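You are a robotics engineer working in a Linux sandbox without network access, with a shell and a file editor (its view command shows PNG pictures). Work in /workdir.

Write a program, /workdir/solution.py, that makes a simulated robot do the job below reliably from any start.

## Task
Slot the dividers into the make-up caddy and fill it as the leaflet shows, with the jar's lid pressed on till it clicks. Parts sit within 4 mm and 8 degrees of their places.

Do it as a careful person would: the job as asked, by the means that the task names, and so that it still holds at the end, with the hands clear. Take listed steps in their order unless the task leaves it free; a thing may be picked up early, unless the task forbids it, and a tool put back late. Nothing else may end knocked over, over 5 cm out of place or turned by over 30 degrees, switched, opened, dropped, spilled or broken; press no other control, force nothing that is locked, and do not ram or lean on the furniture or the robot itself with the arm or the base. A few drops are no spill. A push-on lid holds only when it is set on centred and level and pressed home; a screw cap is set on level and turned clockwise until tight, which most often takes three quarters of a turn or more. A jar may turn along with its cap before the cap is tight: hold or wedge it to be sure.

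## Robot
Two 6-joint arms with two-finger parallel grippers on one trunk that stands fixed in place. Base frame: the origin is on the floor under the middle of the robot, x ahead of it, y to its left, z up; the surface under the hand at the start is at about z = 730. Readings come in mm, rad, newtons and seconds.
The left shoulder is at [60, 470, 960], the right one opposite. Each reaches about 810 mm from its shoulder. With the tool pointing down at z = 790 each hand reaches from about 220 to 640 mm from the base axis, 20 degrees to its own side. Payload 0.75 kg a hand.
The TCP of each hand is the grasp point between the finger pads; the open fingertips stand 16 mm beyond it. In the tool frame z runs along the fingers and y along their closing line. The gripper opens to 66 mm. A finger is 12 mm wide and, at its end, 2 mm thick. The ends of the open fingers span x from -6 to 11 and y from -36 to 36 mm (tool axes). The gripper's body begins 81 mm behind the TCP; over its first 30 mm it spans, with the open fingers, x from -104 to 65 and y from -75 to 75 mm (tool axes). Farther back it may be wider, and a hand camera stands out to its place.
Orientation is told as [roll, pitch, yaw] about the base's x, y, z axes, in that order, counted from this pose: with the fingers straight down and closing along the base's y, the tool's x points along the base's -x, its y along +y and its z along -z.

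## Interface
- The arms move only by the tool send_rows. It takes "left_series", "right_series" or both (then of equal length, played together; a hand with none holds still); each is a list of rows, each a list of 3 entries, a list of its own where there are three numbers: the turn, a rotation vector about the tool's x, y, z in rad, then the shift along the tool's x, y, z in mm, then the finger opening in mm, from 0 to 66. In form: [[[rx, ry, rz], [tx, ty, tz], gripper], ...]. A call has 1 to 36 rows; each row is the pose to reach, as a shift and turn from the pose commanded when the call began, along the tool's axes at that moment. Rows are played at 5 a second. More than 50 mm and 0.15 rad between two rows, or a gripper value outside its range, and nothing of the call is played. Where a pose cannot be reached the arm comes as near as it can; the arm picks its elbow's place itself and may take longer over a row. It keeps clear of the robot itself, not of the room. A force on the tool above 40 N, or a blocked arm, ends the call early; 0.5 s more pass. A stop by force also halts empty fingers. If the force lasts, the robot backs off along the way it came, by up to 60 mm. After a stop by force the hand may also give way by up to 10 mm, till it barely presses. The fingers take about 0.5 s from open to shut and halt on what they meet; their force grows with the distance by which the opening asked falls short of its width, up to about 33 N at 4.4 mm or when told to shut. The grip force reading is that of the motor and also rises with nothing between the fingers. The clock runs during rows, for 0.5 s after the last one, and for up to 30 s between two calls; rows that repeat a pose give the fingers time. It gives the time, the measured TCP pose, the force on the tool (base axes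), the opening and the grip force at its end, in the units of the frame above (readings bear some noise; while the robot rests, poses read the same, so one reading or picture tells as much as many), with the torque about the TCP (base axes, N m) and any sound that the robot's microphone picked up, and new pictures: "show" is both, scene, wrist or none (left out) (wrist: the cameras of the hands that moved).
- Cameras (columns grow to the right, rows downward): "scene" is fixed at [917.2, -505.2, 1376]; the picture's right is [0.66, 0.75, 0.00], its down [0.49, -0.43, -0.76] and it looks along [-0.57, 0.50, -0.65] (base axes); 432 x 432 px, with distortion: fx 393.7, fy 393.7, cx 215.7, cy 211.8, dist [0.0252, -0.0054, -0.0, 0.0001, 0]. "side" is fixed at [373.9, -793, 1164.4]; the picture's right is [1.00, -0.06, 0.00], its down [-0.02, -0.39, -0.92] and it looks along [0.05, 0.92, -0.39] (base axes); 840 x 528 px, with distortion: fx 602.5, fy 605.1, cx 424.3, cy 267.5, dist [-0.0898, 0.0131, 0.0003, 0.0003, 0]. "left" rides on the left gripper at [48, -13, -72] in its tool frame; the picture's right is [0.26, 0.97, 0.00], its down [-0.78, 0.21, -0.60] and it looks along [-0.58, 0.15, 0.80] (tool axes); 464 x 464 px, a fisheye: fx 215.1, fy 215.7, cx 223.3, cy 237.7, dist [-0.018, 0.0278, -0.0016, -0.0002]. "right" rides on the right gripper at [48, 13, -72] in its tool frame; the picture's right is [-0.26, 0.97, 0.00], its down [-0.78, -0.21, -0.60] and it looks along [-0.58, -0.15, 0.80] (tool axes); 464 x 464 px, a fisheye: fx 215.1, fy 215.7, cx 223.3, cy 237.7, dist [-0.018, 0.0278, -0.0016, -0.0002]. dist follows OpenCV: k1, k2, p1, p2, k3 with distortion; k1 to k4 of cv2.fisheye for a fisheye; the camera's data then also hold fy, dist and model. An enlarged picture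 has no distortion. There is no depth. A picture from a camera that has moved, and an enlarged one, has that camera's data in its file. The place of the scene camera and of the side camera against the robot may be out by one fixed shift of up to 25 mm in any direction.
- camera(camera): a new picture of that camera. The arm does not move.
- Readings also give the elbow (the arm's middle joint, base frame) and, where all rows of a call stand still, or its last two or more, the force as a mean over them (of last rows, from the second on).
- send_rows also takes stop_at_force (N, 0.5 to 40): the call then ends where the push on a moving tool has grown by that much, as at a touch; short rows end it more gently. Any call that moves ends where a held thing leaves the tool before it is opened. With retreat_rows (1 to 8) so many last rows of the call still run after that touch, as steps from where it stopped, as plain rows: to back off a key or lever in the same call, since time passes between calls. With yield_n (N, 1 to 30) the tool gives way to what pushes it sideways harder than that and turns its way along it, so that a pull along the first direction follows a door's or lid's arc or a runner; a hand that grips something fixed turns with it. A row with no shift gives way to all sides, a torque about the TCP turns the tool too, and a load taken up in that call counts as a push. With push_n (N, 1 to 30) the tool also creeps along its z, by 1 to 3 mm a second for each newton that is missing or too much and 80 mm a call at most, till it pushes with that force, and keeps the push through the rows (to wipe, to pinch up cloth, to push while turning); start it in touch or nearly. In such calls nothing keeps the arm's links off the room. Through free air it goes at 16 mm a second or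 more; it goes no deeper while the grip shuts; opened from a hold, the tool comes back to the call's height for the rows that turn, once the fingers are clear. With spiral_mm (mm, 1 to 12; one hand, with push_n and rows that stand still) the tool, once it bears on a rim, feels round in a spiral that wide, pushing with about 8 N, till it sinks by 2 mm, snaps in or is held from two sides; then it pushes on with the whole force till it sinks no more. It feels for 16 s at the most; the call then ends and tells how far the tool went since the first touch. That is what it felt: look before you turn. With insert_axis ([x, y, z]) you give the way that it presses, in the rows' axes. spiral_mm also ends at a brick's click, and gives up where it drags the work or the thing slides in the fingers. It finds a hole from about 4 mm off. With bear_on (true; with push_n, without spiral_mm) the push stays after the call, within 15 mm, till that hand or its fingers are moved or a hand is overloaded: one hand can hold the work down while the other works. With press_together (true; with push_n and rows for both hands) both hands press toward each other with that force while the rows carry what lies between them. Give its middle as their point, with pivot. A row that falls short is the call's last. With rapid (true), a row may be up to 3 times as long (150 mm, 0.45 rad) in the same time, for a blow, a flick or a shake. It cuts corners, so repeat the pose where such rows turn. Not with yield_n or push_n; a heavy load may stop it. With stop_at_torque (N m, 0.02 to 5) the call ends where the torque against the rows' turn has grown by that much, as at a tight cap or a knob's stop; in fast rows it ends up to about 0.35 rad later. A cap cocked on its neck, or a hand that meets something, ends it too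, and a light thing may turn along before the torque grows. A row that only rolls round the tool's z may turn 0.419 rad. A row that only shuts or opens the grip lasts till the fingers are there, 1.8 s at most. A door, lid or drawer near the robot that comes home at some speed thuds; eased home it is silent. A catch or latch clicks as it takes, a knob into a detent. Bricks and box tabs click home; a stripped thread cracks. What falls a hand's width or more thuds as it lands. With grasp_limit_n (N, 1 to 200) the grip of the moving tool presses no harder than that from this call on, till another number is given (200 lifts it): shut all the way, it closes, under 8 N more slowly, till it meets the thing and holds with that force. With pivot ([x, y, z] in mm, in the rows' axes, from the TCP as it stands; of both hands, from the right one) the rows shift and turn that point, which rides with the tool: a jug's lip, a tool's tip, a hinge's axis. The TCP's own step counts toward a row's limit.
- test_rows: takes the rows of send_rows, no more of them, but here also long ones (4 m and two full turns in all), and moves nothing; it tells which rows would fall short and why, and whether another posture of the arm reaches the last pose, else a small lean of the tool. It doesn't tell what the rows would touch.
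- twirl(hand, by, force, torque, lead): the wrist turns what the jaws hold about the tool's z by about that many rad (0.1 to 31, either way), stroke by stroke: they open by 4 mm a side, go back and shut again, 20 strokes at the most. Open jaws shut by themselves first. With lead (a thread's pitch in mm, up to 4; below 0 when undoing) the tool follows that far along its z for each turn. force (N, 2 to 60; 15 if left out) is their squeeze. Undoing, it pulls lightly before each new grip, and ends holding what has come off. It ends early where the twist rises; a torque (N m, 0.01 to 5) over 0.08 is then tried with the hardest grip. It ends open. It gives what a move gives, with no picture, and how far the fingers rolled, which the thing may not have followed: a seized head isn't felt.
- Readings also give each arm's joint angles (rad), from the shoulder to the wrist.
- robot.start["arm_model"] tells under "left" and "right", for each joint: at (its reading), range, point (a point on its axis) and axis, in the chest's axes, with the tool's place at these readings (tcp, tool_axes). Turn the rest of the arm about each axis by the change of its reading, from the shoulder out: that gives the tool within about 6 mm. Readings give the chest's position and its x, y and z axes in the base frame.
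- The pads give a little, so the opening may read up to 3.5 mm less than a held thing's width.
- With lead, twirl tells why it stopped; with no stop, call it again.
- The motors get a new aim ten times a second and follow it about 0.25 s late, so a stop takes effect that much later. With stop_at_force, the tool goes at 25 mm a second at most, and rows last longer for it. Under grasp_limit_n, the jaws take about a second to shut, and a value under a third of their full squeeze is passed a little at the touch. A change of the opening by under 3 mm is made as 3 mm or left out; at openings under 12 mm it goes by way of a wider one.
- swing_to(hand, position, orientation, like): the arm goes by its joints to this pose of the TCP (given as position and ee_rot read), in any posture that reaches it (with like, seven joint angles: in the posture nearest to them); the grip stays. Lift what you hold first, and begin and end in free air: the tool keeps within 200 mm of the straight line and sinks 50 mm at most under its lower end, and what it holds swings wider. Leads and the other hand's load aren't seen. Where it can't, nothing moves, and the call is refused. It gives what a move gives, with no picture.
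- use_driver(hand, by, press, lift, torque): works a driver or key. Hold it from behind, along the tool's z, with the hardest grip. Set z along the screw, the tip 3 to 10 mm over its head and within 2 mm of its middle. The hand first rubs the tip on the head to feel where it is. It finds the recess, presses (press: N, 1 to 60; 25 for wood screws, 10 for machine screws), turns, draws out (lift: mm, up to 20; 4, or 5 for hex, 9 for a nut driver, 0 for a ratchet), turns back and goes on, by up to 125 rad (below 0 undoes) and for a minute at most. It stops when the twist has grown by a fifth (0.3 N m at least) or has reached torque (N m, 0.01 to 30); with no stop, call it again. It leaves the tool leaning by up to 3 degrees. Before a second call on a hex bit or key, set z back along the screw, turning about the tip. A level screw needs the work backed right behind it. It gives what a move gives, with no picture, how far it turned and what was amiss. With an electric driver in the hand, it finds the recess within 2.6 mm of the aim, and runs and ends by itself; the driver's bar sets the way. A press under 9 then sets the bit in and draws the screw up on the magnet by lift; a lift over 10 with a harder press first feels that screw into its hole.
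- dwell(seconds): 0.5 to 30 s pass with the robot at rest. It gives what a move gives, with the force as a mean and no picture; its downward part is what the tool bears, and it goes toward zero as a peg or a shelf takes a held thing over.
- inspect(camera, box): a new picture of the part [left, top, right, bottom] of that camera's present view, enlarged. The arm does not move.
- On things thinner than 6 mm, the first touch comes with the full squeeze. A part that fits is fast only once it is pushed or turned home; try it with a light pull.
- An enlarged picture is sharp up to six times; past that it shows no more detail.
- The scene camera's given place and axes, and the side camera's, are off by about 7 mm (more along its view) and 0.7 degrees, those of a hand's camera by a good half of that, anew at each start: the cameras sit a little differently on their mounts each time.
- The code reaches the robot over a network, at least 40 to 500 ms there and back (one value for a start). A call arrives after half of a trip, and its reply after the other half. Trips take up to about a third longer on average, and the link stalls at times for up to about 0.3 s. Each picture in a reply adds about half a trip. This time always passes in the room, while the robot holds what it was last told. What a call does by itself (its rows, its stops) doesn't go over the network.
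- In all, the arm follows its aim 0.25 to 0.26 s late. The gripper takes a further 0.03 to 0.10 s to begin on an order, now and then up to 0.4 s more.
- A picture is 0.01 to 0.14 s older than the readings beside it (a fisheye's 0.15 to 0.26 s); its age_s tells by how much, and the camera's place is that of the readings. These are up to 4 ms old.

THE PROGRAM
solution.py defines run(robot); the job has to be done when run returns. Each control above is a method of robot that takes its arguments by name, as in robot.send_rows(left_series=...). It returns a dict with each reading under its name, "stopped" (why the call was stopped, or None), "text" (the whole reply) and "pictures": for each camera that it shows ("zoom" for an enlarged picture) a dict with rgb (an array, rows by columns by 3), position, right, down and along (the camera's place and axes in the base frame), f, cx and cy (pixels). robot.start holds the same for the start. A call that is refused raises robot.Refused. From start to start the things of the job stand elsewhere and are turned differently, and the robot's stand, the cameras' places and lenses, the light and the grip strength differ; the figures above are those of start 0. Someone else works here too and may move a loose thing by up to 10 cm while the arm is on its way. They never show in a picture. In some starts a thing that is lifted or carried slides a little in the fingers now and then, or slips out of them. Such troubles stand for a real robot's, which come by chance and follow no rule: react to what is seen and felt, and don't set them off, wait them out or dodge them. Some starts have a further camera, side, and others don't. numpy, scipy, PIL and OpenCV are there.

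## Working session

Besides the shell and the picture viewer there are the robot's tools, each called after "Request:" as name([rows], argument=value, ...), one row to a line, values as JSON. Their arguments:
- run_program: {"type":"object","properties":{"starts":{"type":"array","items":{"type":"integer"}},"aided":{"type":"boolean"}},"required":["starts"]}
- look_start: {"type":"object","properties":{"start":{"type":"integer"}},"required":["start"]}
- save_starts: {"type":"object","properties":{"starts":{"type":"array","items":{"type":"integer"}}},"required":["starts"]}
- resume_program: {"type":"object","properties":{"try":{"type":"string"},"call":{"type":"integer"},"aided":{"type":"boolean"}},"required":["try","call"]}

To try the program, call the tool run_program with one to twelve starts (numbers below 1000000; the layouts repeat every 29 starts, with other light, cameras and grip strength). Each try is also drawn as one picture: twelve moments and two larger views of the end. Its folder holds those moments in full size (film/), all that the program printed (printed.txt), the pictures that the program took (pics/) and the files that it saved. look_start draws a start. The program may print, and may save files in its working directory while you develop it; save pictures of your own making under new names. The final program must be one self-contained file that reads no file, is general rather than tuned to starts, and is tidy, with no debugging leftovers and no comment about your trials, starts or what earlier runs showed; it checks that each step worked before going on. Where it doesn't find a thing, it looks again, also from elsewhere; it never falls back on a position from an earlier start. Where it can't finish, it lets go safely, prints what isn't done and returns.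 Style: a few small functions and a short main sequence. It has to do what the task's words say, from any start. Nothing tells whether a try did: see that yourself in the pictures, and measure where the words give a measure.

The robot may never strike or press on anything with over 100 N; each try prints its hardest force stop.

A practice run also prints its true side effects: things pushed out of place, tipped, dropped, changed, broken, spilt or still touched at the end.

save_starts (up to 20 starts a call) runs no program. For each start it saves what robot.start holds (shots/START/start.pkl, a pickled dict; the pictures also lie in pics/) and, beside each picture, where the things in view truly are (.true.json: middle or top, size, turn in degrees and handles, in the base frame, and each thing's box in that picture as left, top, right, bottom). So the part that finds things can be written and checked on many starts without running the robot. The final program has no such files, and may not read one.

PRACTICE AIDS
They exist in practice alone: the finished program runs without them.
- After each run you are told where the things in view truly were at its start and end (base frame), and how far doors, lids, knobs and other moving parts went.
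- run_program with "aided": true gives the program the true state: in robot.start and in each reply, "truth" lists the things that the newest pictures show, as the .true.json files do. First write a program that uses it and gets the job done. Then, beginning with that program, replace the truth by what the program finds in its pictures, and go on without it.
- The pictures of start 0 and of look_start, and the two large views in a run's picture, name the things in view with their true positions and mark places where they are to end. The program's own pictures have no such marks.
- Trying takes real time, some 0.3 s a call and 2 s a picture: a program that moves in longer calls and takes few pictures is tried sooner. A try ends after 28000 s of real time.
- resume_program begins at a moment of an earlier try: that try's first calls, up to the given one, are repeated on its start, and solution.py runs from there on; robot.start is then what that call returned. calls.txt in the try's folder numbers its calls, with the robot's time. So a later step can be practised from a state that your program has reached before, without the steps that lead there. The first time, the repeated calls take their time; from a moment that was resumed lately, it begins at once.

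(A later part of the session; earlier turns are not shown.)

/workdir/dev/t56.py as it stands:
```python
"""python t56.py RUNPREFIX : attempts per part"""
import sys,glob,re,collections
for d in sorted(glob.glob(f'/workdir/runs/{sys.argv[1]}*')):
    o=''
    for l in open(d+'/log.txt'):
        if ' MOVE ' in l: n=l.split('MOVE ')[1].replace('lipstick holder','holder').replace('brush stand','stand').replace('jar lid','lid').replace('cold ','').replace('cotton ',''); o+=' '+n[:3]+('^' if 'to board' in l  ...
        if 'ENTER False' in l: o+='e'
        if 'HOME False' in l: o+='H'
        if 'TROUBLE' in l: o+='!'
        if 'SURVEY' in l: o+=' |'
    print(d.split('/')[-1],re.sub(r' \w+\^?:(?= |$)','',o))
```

Request:
run_program(starts=[192,264,268,271,273,274,277,279,280,282,286,289], aided=true)

```text
start 192: the program ran to its end; ended at 1360 s after 707 calls; force stops 0; side effects: none; picture: runs/021_start192/film.png
truly, at the start (base frame, mm): short divider middle [338.0, 292.0, 758.0], turned 10.0 degrees; short divider middle [346.0, 243.0, 758.0], turned 10.0 degrees; handle divider middle [330.0, 342.0, 788.0], turned 10.0 degrees; lipstick holder middle [357.0, 404.0, 763.0], turned -85.0 degrees; gold lipstick middle [558.0, 211.0, 740.0], turned 99.0 degrees; gold lipstick middle [456.0, 323.0, 775.0], turned 67.0 degrees; gold lipstick middle [520.0, -179.0, 775.0], turned -77.0 degrees; gold lipstick middle [331.0, -188.0, 775.0], turned 133.0 degrees; brush stand middle [254.0, 76.0, 768.0], turned 88.0 degrees; blusher brush middle [550.0, -273.0, 807.0], turned -80.0 degrees; cotton pad jar middle [416.0, -166.0, 769.0], turned 44.0 degrees; toner bottle middle [632.0, -123.0, 756.0], turned 92.0 degrees; cologne bottle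 middle [312.0, -279.0, 782.0], turned -130.0 degrees; cold cream jar middle [284.0, -128.0, 769.0], turned -5.0 degrees; jar lid middle [438.0, -241.0, 753.0], turned -80.0 degrees; caddy tray middle [427.0, 36.0, 756.0], turned -80.0 degrees
truly, at the end (base frame, mm): short divider middle [424.0, 65.0, 764.0], turned 12.0 degrees; short divider middle [440.0, -9.0, 764.0], turned 12.0 degrees; handle divider middle [432.0, 28.0, 794.0], turned -78.0 degrees; lipstick holder middle [381.0, 95.0, 772.0], turned -168.0 degrees; gold lipstick middle [398.0, 84.0, 807.0], turned 63.0 degrees; gold lipstick middle [392.0, 112.0, 807.0], turned -24.0 degrees; gold lipstick middle [364.0, 106.0, 807.0], turned -22.0 degrees; gold lipstick middle [370.0, 78.0, 807.0], turned 51.0 degrees; brush stand middle [451.0, 111.0, 774.0], turned 4.0 degrees; blusher brush middle [452.0, 110.0, 827.0], turned -11.0 degrees; cotton pad jar middle [482.0, -38.0, 775.0], turned 13.0 degrees; toner bottle middle [466.0, 35.0, 805.0], turned 133.0 degrees; cologne bottle middle [397.0, 21.0, 788.0], turned 146.0 degrees; cold cream jar middle [413.0, -54.0, 775.0], turned -72.0 degrees; jar lid middle [482.0, -38.0, 812.0], turned -131.0 degrees
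The caddy is complete.
calls 707 t 1360 cpu 260

start 264: the program ran to its end; ended at 1335 s after 590 calls; force stops 0; side effects: none; picture: runs/021_start264/film.png
truly, at the start (base frame, mm): short divider middle [338.0, 310.0, 758.0], turned 6.0 degrees; short divider middle [343.0, 261.0, 758.0], turned 6.0 degrees; handle divider middle [333.0, 360.0, 788.0], turned 6.0 degrees; lipstick holder middle [264.0, 192.0, 766.0], turned -165.0 degrees; gold lipstick middle [207.0, 286.0, 775.0], turned -129.0 degrees; gold lipstick middle [367.0, 198.0, 775.0], turned 100.0 degrees; gold lipstick middle [236.0, -126.0, 775.0], turned -87.0 degrees; gold lipstick middle [231.0, -185.0, 775.0], turned 68.0 degrees; brush stand middle [535.0, 86.0, 765.0], turned -3.0 degrees; blusher brush middle [513.0, -268.0, 807.0], turned -84.0 degrees; cotton pad jar middle [374.0, -137.0, 769.0], turned -1.0 degrees; toner bottle middle [639.0, -94.0, 756.0], turned -85.0 degrees; cologne bottle middle [395.0, -345.0, 776.0], turned 66.0 degrees; cold cream jar middle [253.0, 9.0, 769.0], turned -95.0 degrees; jar lid middle [403.0, -229.0, 753.0], turned -84.0 degrees; caddy tray middle [410.0, 48.0, 756.0], turned -84.0 degrees
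truly, at the end (base frame, mm): short divider middle [410.0, 80.0, 764.0], turned 6.0 degrees; short divider middle [418.0, 4.0, 764.0], turned 6.0 degrees; handle divider middle [415.0, 42.0, 794.0], turned -84.0 degrees; lipstick holder middle [372.0, 114.0, 772.0], turned -85.0 degrees; gold lipstick middle [388.0, 101.0, 807.0], turned 25.0 degrees; gold lipstick middle [384.0, 130.0, 807.0], turned 31.0 degrees; gold lipstick middle [359.0, 99.0, 807.0], turned 14.0 degrees; gold lipstick middle [356.0, 127.0, 807.0], turned 122.0 degrees; brush stand middle [440.0, 123.0, 774.0], turned -75.0 degrees; blusher brush middle [439.0, 122.0, 827.0], turned -15.0 degrees; cotton pad jar middle [459.0, -29.0, 775.0], turned -51.0 degrees; toner bottle middle [450.0, 45.0, 805.0], turned -104.0 degrees; cologne bottle middle [379.0, 40.0, 788.0], turned 175.0 degrees; cold cream jar middle [387.0, -37.0, 775.0], turned -144.0 degrees; jar lid middle [459.0, -29.0, 812.0], turned 5.0 degrees
The caddy is complete.
calls 590 t 1335 cpu 200

start 268: the program ran to its end; ended at 1472 s after 738 calls; force stops 0; side effects: none; picture: runs/021_start268/film.png
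truly, at the start (base frame, mm): short divider middle [537.0, 226.0, 758.0], turned -9.0 degrees; short divider middle [529.0, 177.0, 758.0], turned -9.0 degrees; handle divider middle [544.0, 276.0, 788.0], turned -9.0 degrees; lipstick holder middle [402.0, 192.0, 766.0], turned -35.0 degrees; gold lipstick middle [568.0, 359.0, 740.0], turned 167.0 degrees; gold lipstick middle [488.0, 124.0, 775.0], turned -170.0 degrees; gold lipstick middle [330.0, -131.0, 775.0], turned -173.0 degrees; gold lipstick middle [629.0, -141.0, 775.0], turned -7.0 degrees; brush stand middle [681.0, 132.0, 768.0], turned 12.0 degrees; blusher brush middle [557.0, -377.0, 807.0], turned -99.0 degrees; cotton pad jar middle [509.0, -221.0, 769.0], turned 171.0 degrees; toner bottle middle [687.0, -249.0, 756.0], turned 77.0 degrees; cologne bottle middle [563.0, -307.0, 782.0], turned -99.0 degrees; cold cream jar middle [328.0, -239.0, 769.0], turned -31.0 degrees; jar lid middle [462.0, -312.0, 753.0], turned -99.0 degrees; purple work board middle [495.0, -38.0, 752.0], turned -99.0 degrees
truly, at the end (base frame, mm): short divider middle [551.0, -7.0, 764.0], turned -10.0 degrees; short divider middle [539.0, -81.0, 764.0], turned 170.0 degrees; handle divider middle [546.0, -44.0, 794.0], turned -100.0 degrees; lipstick holder middle [524.0, 36.0, 772.0], turned 82.0 degrees; gold lipstick middle [540.0, 48.0, 807.0], turned 93.0 degrees; gold lipstick middle [536.0, 21.0, 807.0], turned -137.0 degrees; gold lipstick middle [507.0, 25.0, 807.0], turned -121.0 degrees; gold lipstick middle [511.0, 53.0, 807.0], turned 8.0 degrees; brush stand middle [593.0, 26.0, 774.0], turned -19.0 degrees; blusher brush middle [592.0, 25.0, 827.0], turned -152.0 degrees; cotton pad jar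 middle [567.0, -124.0, 775.0], turned -120.0 degrees; toner bottle middle [583.0, -51.0, 805.0], turned 10.0 degrees; cologne bottle middle [511.0, -37.0, 788.0], turned -53.0 degrees; cold cream jar middle [496.0, -113.0, 775.0], turned 34.0 degrees; jar lid middle [567.0, -124.0, 812.0], turned -19.0 degrees
The caddy is complete.
calls 738 t 1472 cpu 194

start 271: the program ran to its end; ended at 1400 s after 731 calls; force stops 0; side effects: none; picture: runs/021_start271/film.png
truly, at the start (base frame, mm): short divider middle [425.0, 300.0, 758.0], turned -2.0 degrees; short divider middle [424.0, 250.0, 758.0], turned -2.0 degrees; handle divider middle [427.0, 350.0, 788.0], turned -2.0 degrees; lipstick holder middle [369.0, 203.0, 766.0], turned -79.0 degrees; gold lipstick middle [528.0, 179.0, 775.0], turned -76.0 degrees; gold lipstick middle [612.0, 12.0, 740.0], turned 84.0 degrees; gold lipstick middle [267.0, -102.0, 775.0], turned -69.0 degrees; gold lipstick middle [368.0, -120.0, 775.0], turned 88.0 degrees; brush stand middle [461.0, 198.0, 768.0], turned 92.0 degrees; blusher brush middle [522.0, -296.0, 807.0], turned -92.0 degrees; cotton pad jar middle [421.0, -148.0, 769.0], turned -92.0 degrees; toner bottle middle [522.0, -141.0, 799.0], turned -92.0 degrees; cologne bottle middle [523.0, -362.0, 772.0], turned 0.0 degrees; cold cream jar middle [292.0, -188.0, 769.0], turned 35.0 degrees; jar lid middle [418.0, -243.0, 753.0], turned -92.0 degrees; caddy tray middle [462.0, 31.0, 756.0], turned -92.0 degrees
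truly, at the end (base frame, mm): short divider middle [465.0, 67.0, 764.0], turned -1.0 degrees; short divider middle [463.0, -9.0, 764.0], turned -1.0 degrees; handle divider middle [463.0, 30.0, 794.0], turned -91.0 degrees; lipstick holder middle [432.0, 104.0, 772.0], turned -2.0 degrees; gold lipstick middle [447.0, 118.0, 807.0], turned -75.0 degrees; gold lipstick middle [446.0, 90.0, 807.0], turned 94.0 degrees; gold lipstick middle [418.0, 120.0, 807.0], turned -48.0 degrees; gold lipstick middle [418.0, 89.0, 807.0], turned 151.0 degrees; brush stand middle [501.0, 106.0, 774.0], turned 42.0 degrees; blusher brush middle [500.0, 106.0, 827.0], turned -17.0 degrees; cotton pad jar middle [498.0, -47.0, 775.0], turned -145.0 degrees; toner bottle middle [499.0, 28.0, 805.0], turned -46.0 degrees; cologne bottle middle [429.0, 30.0, 788.0], turned 74.0 degrees; cold cream jar middle [426.0, -45.0, 775.0], turned -36.0 degrees; jar lid middle [498.0, -47.0, 812.0], turned -8.0 degrees
The caddy is complete.
calls 731 t 1399 cpu 219

start 273: the program ran to its end; ended at 1504 s after 768 calls; force stops 0; side effects: none; picture: runs/021_start273/film.png
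truly, at the start (base frame, mm): short divider middle [462.0, 224.0, 758.0], turned -5.0 degrees; short divider middle [457.0, 174.0, 758.0], turned -5.0 degrees; handle divider middle [466.0, 273.0, 788.0], turned -5.0 degrees; lipstick holder middle [327.0, 156.0, 766.0], turned -36.0 degrees; gold lipstick middle [656.0, 192.0, 740.0], turned 82.0 degrees; gold lipstick middle [623.0, 45.0, 765.0], turned 74.0 degrees; gold lipstick middle [282.0, -57.0, 775.0], turned 64.0 degrees; gold lipstick middle [633.0, -73.0, 740.0], turned 82.0 degrees; brush stand middle [584.0, 115.0, 768.0], turned 164.0 degrees; blusher brush middle [525.0, -377.0, 807.0], turned -95.0 degrees; cotton pad jar middle [433.0, -224.0, 769.0], turned -95.0 degrees; toner bottle middle [524.0, -244.0, 799.0], turned 2.0 degrees; cologne bottle middle [540.0, -449.0, 772.0], turned 88.0 degrees; cold cream jar middle [296.0, -169.0, 769.0], turned 56.0 degrees; jar lid middle [425.0, -318.0, 753.0], turned -95.0 degrees; purple work board middle [439.0, -43.0, 752.0], turned -95.0 degrees
truly, at the end (base frame, mm): short divider middle [491.0, -12.0, 764.0], turned -5.0 degrees; short divider middle [484.0, -87.0, 764.0], turned 175.0 degrees; handle divider middle [487.0, -50.0, 794.0], turned 85.0 degrees; lipstick holder middle [459.0, 30.0, 772.0], turned -4.0 degrees; gold lipstick middle [444.0, 16.0, 807.0], turned 34.0 degrees; gold lipstick middle [474.0, 15.0, 807.0], turned 134.0 degrees; gold lipstick middle [445.0, 45.0, 807.0], turned 61.0 degrees; gold lipstick middle [475.0, 43.0, 807.0], turned -42.0 degrees; brush stand middle [529.0, 24.0, 774.0], turned 132.0 degrees; blusher brush middle [528.0, 24.0, 827.0], turned -155.0 degrees; cotton pad jar middle [516.0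, -127.0, 775.0], turned -76.0 degrees; toner bottle middle [523.0, -52.0, 805.0], turned -48.0 degrees; cologne bottle middle [452.0, -45.0, 788.0], turned 59.0 degrees; cold cream jar middle [446.0, -122.0, 775.0], turned 0.0 degrees; jar lid middle [516.0, -127.0, 812.0], turned -129.0 degrees
Setback: stopped in row 5 (right hand): the held thing left the tool; the commanded pose is now the measured one
Setback: stopped in row 7 (left hand): the held thing left the tool; the commanded pose is now the measured one
The caddy is complete.
calls 768 t 1504 cpu 226

start 274: the program ran to its end; ended at 1741 s after 827 calls; force stops 0; side effects: none; picture: runs/021_start274/film.png
truly, at the start (base frame, mm): short divider middle [462.0, 197.0, 758.0], turned -3.0 degrees; short divider middle [459.0, 147.0, 758.0], turned -3.0 degrees; handle divider middle [464.0, 247.0, 788.0], turned -3.0 degrees; lipstick holder middle [346.0, 205.0, 766.0], turned 93.0 degrees; gold lipstick middle [278.0, -51.0, 765.0], turned -173.0 degrees; gold lipstick middle [597.0, -30.0, 775.0], turned 104.0 degrees; gold lipstick middle [436.0, -227.0, 775.0], turned -53.0 degrees; gold lipstick middle [649.0, -134.0, 740.0], turned 87.0 degrees; brush stand middle [594.0, 137.0, 768.0], turned -145.0 degrees; blusher brush middle [547.0, -401.0, 807.0], turned -93.0 degrees; cotton pad jar middle [334.0, -187.0, 769.0], turned -25.0 degrees; toner bottle middle [550.0, -246.0, 799.0], turned -93.0 degrees; cologne bottle middle [445.0, -462.0, 772.0], turned 27.0 degrees; cold cream jar middle [354.0, -284.0, 769.0], turned 110.0 degrees; jar lid middle [445.0, -346.0, 753.0], turned -93.0 degrees; purple work board middle [448.0, -71.0, 752.0], turned -93.0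 degrees
truly, at the end (base frame, mm): short divider middle [498.0, -35.0, 764.0], turned -3.0 degrees; short divider middle [494.0, -111.0, 764.0], turned 177.0 degrees; handle divider middle [496.0, -73.0, 794.0], turned -93.0 degrees; lipstick holder middle [466.0, 2.0, 772.0], turned -1.0 degrees; gold lipstick middle [451.0, -11.0, 807.0], turned -106.0 degrees; gold lipstick middle [481.0, -12.0, 807.0], turned -111.0 degrees; gold lipstick middle [480.0, 16.0, 807.0], turned -65.0 degrees; gold lipstick middle [452.0, 18.0, 807.0], turned -9.0 degrees; brush stand middle [535.0, 2.0, 774.0], turned -148.0 degrees; blusher brush middle [536.0, 2.0, 827.0], turned -154.0 degrees; cotton pad jar middle [528.0, -151.0, 775.0], turned -84.0 degrees; toner bottle middle [532.0, -74.0, 805.0], turned -128.0 degrees; cologne bottle middle [461.0, -70.0, 788.0], turned -23.0 degrees; cold cream jar middle [458.0, -149.0, 775.0], turned 75.0 degrees; jar lid middle [528.0, -151.0, 812.0], turned -134.0 degrees
The caddy is complete.
calls 827 t 1741 cpu 222

start 277: the program ran to its end; ended at 1463 s after 662 calls; force stops 0; side effects: none; picture: runs/021_start277/film.png
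truly, at the start (base frame, mm): short divider middle [551.0, 154.0, 758.0], turned -15.0 degrees; short divider middle [539.0, 106.0, 758.0], turned -15.0 degrees; handle divider middle [564.0, 203.0, 788.0], turned -15.0 degrees; lipstick holder middle [441.0, 69.0, 766.0], turned -67.0 degrees; gold lipstick middle [556.0, 47.0, 775.0], turned -1.0 degrees; gold lipstick middle [336.0, -54.0, 775.0], turned 99.0 degrees; gold lipstick middle [333.0, -107.0, 775.0], turned 66.0 degrees; gold lipstick middle [612.0, -202.0, 775.0], turned 124.0 degrees; brush stand middle [512.0, 274.0, 764.0], turned 161.0 degrees; blusher brush middle [512.0, -448.0, 807.0], turned -105.0 degrees; cotton pad jar middle [447.0, -281.0, 769.0], turned -105.0 degrees; toner bottle middle [546.0, -297.0, 799.0], turned -105.0 degrees; cologne bottle middle [456.0, -500.0, 772.0], turned 156.0 degrees; cold cream jar middle [356.0, -227.0, 769.0], turned 168.0 degrees; jar lid middle [423.0, -373.0, 753.0], turned -105.0 degrees; purple work board middle [483.0, -105.0, 752.0], turned -105.0 degrees
truly, at the end (base frame, mm): short divider middle [552.0, 154.0, 758.0], turned -15.0 degrees; short divider middle [532.0, -125.0, 762.0], turned 161.0 degrees; handle divider middle [564.0, 203.0, 788.0], turned -15.0 degrees; lipstick holder middle [441.0, 69.0, 766.0], turned -67.0 degrees; gold lipstick middle [550.0, -330.0, 775.0], turned -89.0 degrees; gold lipstick middle [336.0, -54.0, 775.0], turned 99.0 degrees; gold lipstick middle [429.0, 158.0, 775.0], turned 136.0 degrees; gold lipstick middle [323.0, -334.0, 775.0], turned 41.0 degrees; brush stand middle [512.0, 275.0, 764.0], turned 160.0 degrees; blusher brush middle [512.0, -448.0, 807.0], turned -105.0 degrees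; cotton pad jar middle [416.0, -46.0, 769.0], turned -128.0 degrees; toner bottle middle [643.0, 37.0, 799.0], turned -107.0 degrees; cologne bottle middle [456.0, -500.0, 772.0], turned 156.0 degrees; cold cream jar middle [356.0, -227.0, 769.0], turned 168.0 degrees; jar lid middle [423.0, -373.0, 753.0], turned -105.0 degrees
Setback: the short divider does not go into its place
Setback: stopped in row 12 (right hand): the held thing left the tool; the commanded pose is now the measured one
Setback: no hand can get at the short divider
Setback: no hand can get at the short divider
Setback: no hand can get at the short divider
Setback: no hand can get at the short divider
Setback: no hand can get at the short divider
Setback: no hand can get at the short divider
Setback: no hand can get at the short divider
Setback: no hand can get at the short divider
Setback: no hand can get at the short divider
Setback: no hand can get at the short divider
Not done: short divider, short divider, handle divider, toner bottle, cotton pad jar, brush stand, jar lid, blusher brush, lipstick holder, cold cream jar, cologne bottle, gold lipstick, gold lipstick, gold lipstick, gold lipstick
calls 662 t 1463 cpu 308

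start 279: the program ran to its end; ended at 1367 s after 723 calls; force stops 0; side effects: none; picture: runs/021_start279/film.png
truly, at the start (base frame, mm): short divider middle [338.0, 293.0, 758.0], turned 10.0 degrees; short divider middle [346.0, 243.0, 758.0], turned 10.0 degrees; handle divider middle [330.0, 342.0, 788.0], turned 10.0 degrees; lipstick holder middle [357.0, 404.0, 763.0], turned -85.0 degrees; gold lipstick middle [558.0, 211.0, 740.0], turned 99.0 degrees; gold lipstick middle [456.0, 324.0, 775.0], turned 67.0 degrees; gold lipstick middle [520.0, -179.0, 775.0], turned -77.0 degrees; gold lipstick middle [331.0, -188.0, 775.0], turned 133.0 degrees; brush stand middle [254.0, 76.0, 768.0], turned 88.0 degrees; blusher brush middle [550.0, -273.0, 807.0], turned -80.0 degrees; cotton pad jar middle [416.0, -166.0, 769.0], turned 44.0 degrees; toner bottle middle [632.0, -123.0, 756.0], turned 92.0 degrees; cologne bottle middle [312.0, -279.0, 782.0], turned -130.0 degrees; cold cream jar middle [284.0, -128.0, 769.0], turned -5.0 degrees; jar lid middle [438.0, -241.0, 753.0], turned -80.0 degrees; caddy tray middle [427.0, 36.0, 756.0], turned -80.0 degrees
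truly, at the end (base frame, mm): short divider middle [423.0, 71.0, 764.0], turned 10.0 degrees; short divider middle [436.0, -4.0, 764.0], turned 10.0 degrees; handle divider middle [430.0, 34.0, 794.0], turned -80.0 degrees; lipstick holder middle [382.0, 101.0, 772.0], turned -170.0 degrees; gold lipstick middle [365.0, 113.0, 807.0], turned -141.0 degrees; gold lipstick middle [399.0, 90.0, 807.0], turned 86.0 degrees; gold lipstick middle [370.0, 84.0, 807.0], turned -35.0 degrees; gold lipstick middle [393.0, 119.0, 807.0], turned 115.0 degrees; brush stand middle [451.0, 113.0, 774.0], turned -14.0 degrees; blusher brush middle [452.0, 113.0, 827.0], turned -12.0 degrees; cotton pad jar middle [478.0, -35.0, 775.0], turned 13.0 degrees; toner bottle middle [465.0, 40.0, 805.0], turned 133.0 degrees; cologne bottle middle [396.0, 28.0, 788.0], turned -51.0 degrees; cold cream jar middle [407.0, -46.0, 775.0], turned 47.0 degrees; jar lid middle [478.0, -35.0, 812.0], turned -6.0 degrees
The caddy is complete.
calls 723 t 1367 cpu 230

start 280: the program ran to its end; ended at 1438 s after 689 calls; force stops 0; side effects: none; picture: runs/021_start280/film.png
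truly, at the start (base frame, mm): short divider middle [580.0, 211.0, 758.0], turned -33.0 degrees; short divider middle [553.0, 169.0, 758.0], turned -33.0 degrees; handle divider middle [607.0, 254.0, 788.0], turned -33.0 degrees; lipstick holder middle [469.0, 264.0, 766.0], turned -130.0 degrees; gold lipstick middle [692.0, 135.0, 775.0], turned 35.0 degrees; gold lipstick middle [558.0, 108.0, 775.0], turned 107.0 degrees; gold lipstick middle [542.0, -136.0, 775.0], turned -63.0 degrees; gold lipstick middle [275.0, -157.0, 775.0], turned -62.0 degrees; brush stand middle [686.0, 52.0, 764.0], turned 61.0 degrees; blusher brush middle [358.0, -350.0, 807.0], turned -123.0 degrees; cotton pad jar middle [402.0, -186.0, 769.0], turned 51.0 degrees; toner bottle middle [539.0, -317.0, 756.0], turned -119.0 degrees; cologne bottle middle [236.0, -342.0, 777.0], turned 88.0 degrees; cold cream jar middle [225.0, -99.0, 769.0], turned -97.0 degrees; jar lid middle [296.0, -252.0, 753.0], turned -123.0 degrees; purple work board middle [436.0, -14.0, 752.0], turned -123.0 degrees
truly, at the end (base frame, mm): short divider middle [501.0, -17.0, 764.0], turned -32.0 degrees; short divider middle [461.0, -82.0, 764.0], turned -32.0 degrees; handle divider middle [482.0, -49.0, 794.0], turned -122.0 degrees; lipstick holder middle [492.0, 34.0, 772.0], turned 147.0 degrees; gold lipstick middle [511.0, 39.0, 807.0], turned -43.0 degrees; gold lipstick middle [496.0, 15.0, 807.0], turned 69.0 degrees; gold lipstick middle [487.0, 54.0, 807.0], turned -71.0 degrees; gold lipstick middle [472.0, 30.0, 807.0], turned 2.0 degrees; brush stand middle [551.0, -4.0, 774.0], turned -117.0 degrees; blusher brush middle [550.0, -5.0, 827.0], turned 178.0 degrees; cotton pad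 jar middle [471.0, -134.0, 775.0], turned 69.0 degrees; toner bottle middle [511.0, -67.0, 805.0], turned -39.0 degrees; cologne bottle middle [451.0, -29.0, 788.0], turned -115.0 degrees; cold cream jar middle [410.0, -95.0, 775.0], turned 115.0 degrees; jar lid middle [471.0, -134.0, 812.0], turned -53.0 degrees
The caddy is complete.
calls 689 t 1438 cpu 216

start 282: the program ran to its end; ended at 1547 s after 812 calls; force stops 0; side effects: none; picture: runs/021_start282/film.png
truly, at the start (base frame, mm): short divider middle [521.0, 156.0, 758.0], turned -8.0 degrees; short divider middle [514.0, 107.0, 758.0], turned -8.0 degrees; handle divider middle [529.0, 206.0, 788.0], turned -8.0 degrees; lipstick holder middle [364.0, 77.0, 766.0], turned 94.0 degrees; gold lipstick middle [661.0, -101.0, 765.0], turned 57.0 degrees; gold lipstick middle [512.0, 59.0, 775.0], turned -4.0 degrees; gold lipstick middle [320.0, -167.0, 775.0], turned -158.0 degrees; gold lipstick middle [339.0, -132.0, 775.0], turned 168.0 degrees; brush stand middle [660.0, 101.0, 768.0], turned -104.0 degrees; blusher brush middle [547.0, -447.0, 807.0], turned -98.0 degrees; cotton pad jar middle [441.0, -298.0, 769.0], turned 131.0 degrees; toner bottle middle [689.0, -303.0, 777.0], turned 90.0 degrees; cologne bottle middle [421.0, -458.0, 782.0], turned 98.0 degrees; cold cream jar middle [335.0, -282.0, 769.0], turned 133.0 degrees; jar lid middle [451.0, -382.0, 753.0], turned -98.0 degrees; purple work board middle [482.0, -109.0, 752.0], turned -98.0 degrees
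truly, at the end (base frame, mm): short divider middle [536.0, -73.0, 764.0], turned 171.0 degrees; short divider middle [523.0, -148.0, 764.0], turned 170.0 degrees; handle divider middle [530.0, -111.0, 794.0], turned -99.0 degrees; lipstick holder middle [508.0, -31.0, 772.0], turned 80.0 degrees; gold lipstick middle [524.0, -20.0, 807.0], turned 106.0 degrees; gold lipstick middle [492.0, -43.0, 807.0], turned -47.0 degrees; gold lipstick middle [496.0, -15.0, 807.0], turned -144.0 degrees; gold lipstick middle [521.0, -49.0, 807.0], turned -105.0 degrees; brush stand middle [576.0, -41.0, 774.0], turned -116.0 degrees; blusher brush middle [576.0, -42.0, 827.0], turned -24.0 degrees; cotton pad jar middle [553.0, -192.0, 775.0], turned -77.0 degrees; toner bottle middle [565.0, -115.0, 805.0], turned -162.0 degrees; cologne bottle middle [494.0, -104.0, 788.0], turned 173.0 degrees; cold cream jar middle [482.0, -180.0, 775.0], turned -160.0 degrees; jar lid middle [553.0, -192.0, 812.0], turned 2.0 degrees
The caddy is complete.
calls 812 t 1547 cpu 215

start 286: the program ran to its end; ended at 1135 s after 583 calls; force stops 0; side effects: none; picture: runs/021_start286/film.png
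truly, at the start (base frame, mm): short divider middle [496.0, 330.0, 758.0], turned -7.0 degrees; short divider middle [490.0, 280.0, 758.0], turned -7.0 degrees; handle divider middle [501.0, 380.0, 788.0], turned -7.0 degrees; lipstick holder middle [347.0, 272.0, 766.0], turned 78.0 degrees; gold lipstick middle [332.0, 185.0, 775.0], turned -168.0 degrees; gold lipstick middle [323.0, 115.0, 775.0], turned 70.0 degrees; gold lipstick middle [386.0, -161.0, 775.0], turned -161.0 degrees; gold lipstick middle [374.0, -58.0, 775.0], turned -10.0 degrees; brush stand middle [660.0, 258.0, 765.0], turned 60.0 degrees; blusher brush middle [540.0, -273.0, 807.0], turned -97.0 degrees; cotton pad jar middle [453.0, -116.0, 769.0], turned -97.0 degrees; toner bottle middle [552.0, -143.0, 799.0], turned -50.0 degrees; cologne bottle middle [504.0, -343.0, 772.0], turned 141.0 degrees; cold cream jar middle [305.0, -109.0, 769.0], turned -39.0 degrees; jar lid middle [441.0, -210.0, 753.0], turned -97.0 degrees; purple work board middle [464.0, 64.0, 752.0], turned -97.0 degrees
truly, at the end (base frame, mm): short divider middle [519.0, 87.0, 764.0], turned -5.0 degrees; short divider middle [512.0, 11.0, 764.0], turned -5.0 degrees; handle divider middle [516.0, 49.0, 794.0], turned -95.0 degrees; lipstick holder middle [487.0, 127.0, 772.0], turned 85.0 degrees; gold lipstick middle [502.0, 140.0, 807.0], turned 101.0 degrees; gold lipstick middle [471.0, 115.0, 807.0], turned 54.0 degrees; gold lipstick middle [474.0, 143.0, 807.0], turned -158.0 degrees; gold lipstick middle [500.0, 111.0, 807.0], turned 23.0 degrees; brush stand middle [558.0, 123.0, 774.0], turned -2.0 degrees; blusher brush middle [559.0, 123.0, 827.0], turned 40.0 degrees; cotton pad jar middle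 [544.0, -30.0, 775.0], turned -44.0 degrees; toner bottle middle [552.0, 44.0, 805.0], turned 6.0 degrees; cologne bottle middle [480.0, 53.0, 788.0], turned 94.0 degrees; cold cream jar middle [473.0, -24.0, 775.0], turned -109.0 degrees; jar lid middle [544.0, -30.0, 812.0], turned -143.0 degrees
The caddy is complete.
calls 583 t 1135 cpu 168

start 289: the program ran to its end; ended at 1353 s after 646 calls; force stops 0; side effects: none; picture: runs/021_start289/film.png
truly, at the start (base frame, mm): short divider middle [408.0, 303.0, 758.0], turned -3.0 degrees; short divider middle [405.0, 253.0, 758.0], turned -3.0 degrees; handle divider middle [410.0, 352.0, 788.0], turned -3.0 degrees; lipstick holder middle [261.0, 193.0, 766.0], turned -2.0 degrees; gold lipstick middle [438.0, 208.0, 775.0], turned 168.0 degrees; gold lipstick middle [600.0, 257.0, 742.0], turned -79.0 degrees; gold lipstick middle [246.0, -91.0, 775.0], turned 134.0 degrees; gold lipstick middle [377.0, -115.0, 775.0], turned -133.0 degrees; brush stand middle [534.0, 192.0, 768.0], turned -92.0 degrees; blusher brush middle [492.0, -296.0, 807.0], turned -93.0 degrees; cotton pad jar middle [282.0, 30.0, 769.0], turned 38.0 degrees; toner bottle middle [495.0, -141.0, 799.0], turned -93.0 degrees; cologne bottle middle [270.0, -217.0, 782.0], turned 18.0 degrees; cold cream jar middle [308.0, -135.0, 769.0], turned 86.0 degrees; jar lid middle [389.0, -240.0, 753.0], turned -93.0 degrees; purple work board middle [394.0, 35.0, 752.0], turned -93.0 degrees
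truly, at the end (base frame, mm): short divider middle [441.0, 64.0, 764.0], turned -2.0 degrees; short divider middle [439.0, -12.0, 764.0], turned -2.0 degrees; handle divider middle [441.0, 27.0, 794.0], turned -92.0 degrees; lipstick holder middle [408.0, 103.0, 772.0], turned 87.0 degrees; gold lipstick middle [423.0, 88.0, 807.0], turned -137.0 degrees; gold lipstick middle [392.0, 89.0, 807.0], turned 45.0 degrees; gold lipstick middle [423.0, 117.0, 807.0], turned 149.0 degrees; gold lipstick middle [395.0, 118.0, 807.0], turned -123.0 degrees; brush stand middle [480.0, 102.0, 774.0], turned -126.0 degrees; blusher brush middle [479.0, 101.0, 827.0], turned -113.0 degrees; cotton pad jar middle [475.0, -51.0, 775.0], turned 53.0 degrees; toner bottle middle [477.0, 26.0, 805.0], turned -136.0 degrees; cologne bottle middle [405.0, 28.0, 788.0], turned -66.0 degrees; cold cream jar middle [401.0, -48.0, 775.0], turned 58.0 degrees; jar lid middle [475.0, -51.0, 812.0], turned -10.0 degrees
Setback: the cologne bottle is not where it was
The caddy is complete.
calls 646 t 1353 cpu 208
```

```bash
cd /workdir/dev; for s in 192 264 268 271 273 274 279 280 282 286 289; do python ev.py 021_start$s | head -1; done; python t56.py 021 | cut -c1-400; grep -n "MOVE\|TROUBLE\|PLAN" ../runs/021_start277/log.txt | cut -c1-200 | head -20
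```

```text
021_start192 tray moved 9 |  div0.2 div0.2 div0.0 bot0.8 jar1.1 lid1.1 sta1.3 bru1.1 jar0.3 bot0.5 hol0.5 lip0.7 lip0.7 lip0.3 lip0.4
021_start264 tray moved 6 |  div0.8 div1.2 div1.4 bot1.8 jar1.8 lid1.8 sta1.5 bru2.4 jar0.8 bot0.8 hol1.5 lip1.6 lip0.9 lip1.2 lip1.4
021_start268 tray moved 6 |  div0.7 div0.7 div1.0 bot3.2 jar1.0 lid1.0 sta1.3 bru1.2 jar0.9 bot1.3 hol1.3 lip0.8 lip1.3 lip0.6 lip0.9
021_start271 tray moved 3 |  div0.3 div0.3 div1.4 bot0.6 jar0.6 lid0.6 sta1.6 bru1.8 jar1.8 bot0.6 hol2.7 lip3.0 lip2.1 lip2.4 lip3.8
021_start273 tray moved 4 |  div1.1 div0.3 div1.0 bot0.6 jar0.8 lid0.8 sta0.4 bru1.1 jar1.1 bot1.0 hol0.8 lip1.6 lip2.7 lip0.5 lip1.0
021_start274 tray moved 3 |  div0.1 div0.1 div0.0 bot1.0 jar0.6 lid0.6 sta1.1 bru1.1 jar2.4 bot1.2 hol3.1 lip2.7 lip3.1 lip2.5 lip2.3
021_start279 tray moved 4 |  div0.6 div0.8 div0.0 bot0.2 jar0.4 lid0.4 sta2.1 bru2.0 jar1.6 bot1.0 hol1.7 lip1.4 lip1.0 lip1.9 lip0.8
021_start280 tray moved 12 |  div0.3 div0.8 div1.0 bot0.8 jar1.7 lid1.7 sta0.7 bru2.1 jar0.7 bot1.2 hol0.9 lip0.2 lip0.7 lip0.5 lip0.9
021_start282 tray moved 5 |  div1.2 div0.5 div1.0 bot1.8 jar0.9 lid0.9 sta0.5 bru0.5 jar0.5 bot1.4 hol2.3 lip2.3 lip2.8 lip2.5 lip3.7
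021_start286 tray moved 11 |  div0.7 div0.3 div1.0 bot2.5 jar0.3 lid0.3 sta1.7 bru2.4 jar0.4 bot1.0 hol1.1 lip1.0 lip0.6 lip1.1 lip1.2
021_start289 tray moved 6 |  div1.0 div1.1 div1.0 bot1.5 jar2.3 lid2.3 sta1.9 bru1.1 jar0.9 bot0.5 hol1.5 lip2.2 lip1.2 lip1.4 lip2.2
021_start192  | sho:ee |
021_start264  | |
021_start268  | sho:e sho:e |
021_start271  | sho:e |
021_start273  | sho:e sho:e han:e pad:! | gol:! | |
021_start274  | sho:ee sho:e han:ee gol:e |
021_start277  | sho:eeeeee!! | sho:! | sho:! | sho:! | sho:! | sho:! | sho:! | sho:! | sho:! | sho:! | sho:! |
021_start279  | |
021_start280  | sho:ee |
021_start282  | |
021_start286  | |
021_start289  | sho:ee col:! | |
33:[19 38s c38] PLAN short short handl toner pad stand lid blush holde cream colog gold gold gold gold  short:7.9 short:8.0 handl:6.8 toner:1.7 pad:2.8 stand:8.8 lid:1.8 blush:3.1 holde:7.9 cream:1.8 
34:[19 38s c38] MOVE short divider to tray
169:[128 263s c47] TROUBLE the short divider does not go into its place
174:[133 273s c47] TROUBLE stopped in row 12 (right hand): the held thing left the tool; the commanded pose is now the measured one
202:[157 321s c71] PLAN gold^ gold^ short short handl toner pad stand lid blush holde cream colog gold gold gold gold  short:inf gold^:2.1 short:inf gold^:2.2 short:inf short:8.7 handl:6.7 toner:1.7 p
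203:[157 321s c71] MOVE gold lipstick to board
238:[182 389s c75] MOVE gold lipstick to board
273:[207 434s c79] MOVE short divider to tray
275:[207 434s c79] TROUBLE no hand can get at the short divider
300:[230 481s c111] PLAN gold^ toner^ short short handl toner pad stand lid blush holde cream colog gold gold gold gold  short:inf gold^:1.4 short:inf toner^:1.2 short:inf short:10.6 stand^:10.3 short
301:[230 481s c111] MOVE gold lipstick to board
335:[254 546s c116] MOVE toner bottle to board
369:[278 587s c120] MOVE short divider to tray
371:[278 587s c120] TROUBLE no hand can get at the short divider
396:[301 634s c138] PLAN gold^ toner^ short short handl toner pad stand lid blush holde cream colog gold gold gold gold  short:inf gold^:1.3 short:inf toner^:3.6 short:inf short:8.0 handl:6.7 toner:7.
397:[301 634s c138] MOVE gold lipstick to board
432:[326 694s c142] MOVE toner bottle to board
468:[352 744s c146] MOVE short divider to tray
470:[352 744s c146] TROUBLE no hand can get at the short divider
495:[375 792s c173] PLAN pad^ gold^ short short handl toner pad stand lid blush holde cream colog gold gold gold gold  short:inf pad^:1.5 short:inf gold^:2.1 short:inf short:8.5 handl:6.7 toner:7.9 pa
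```

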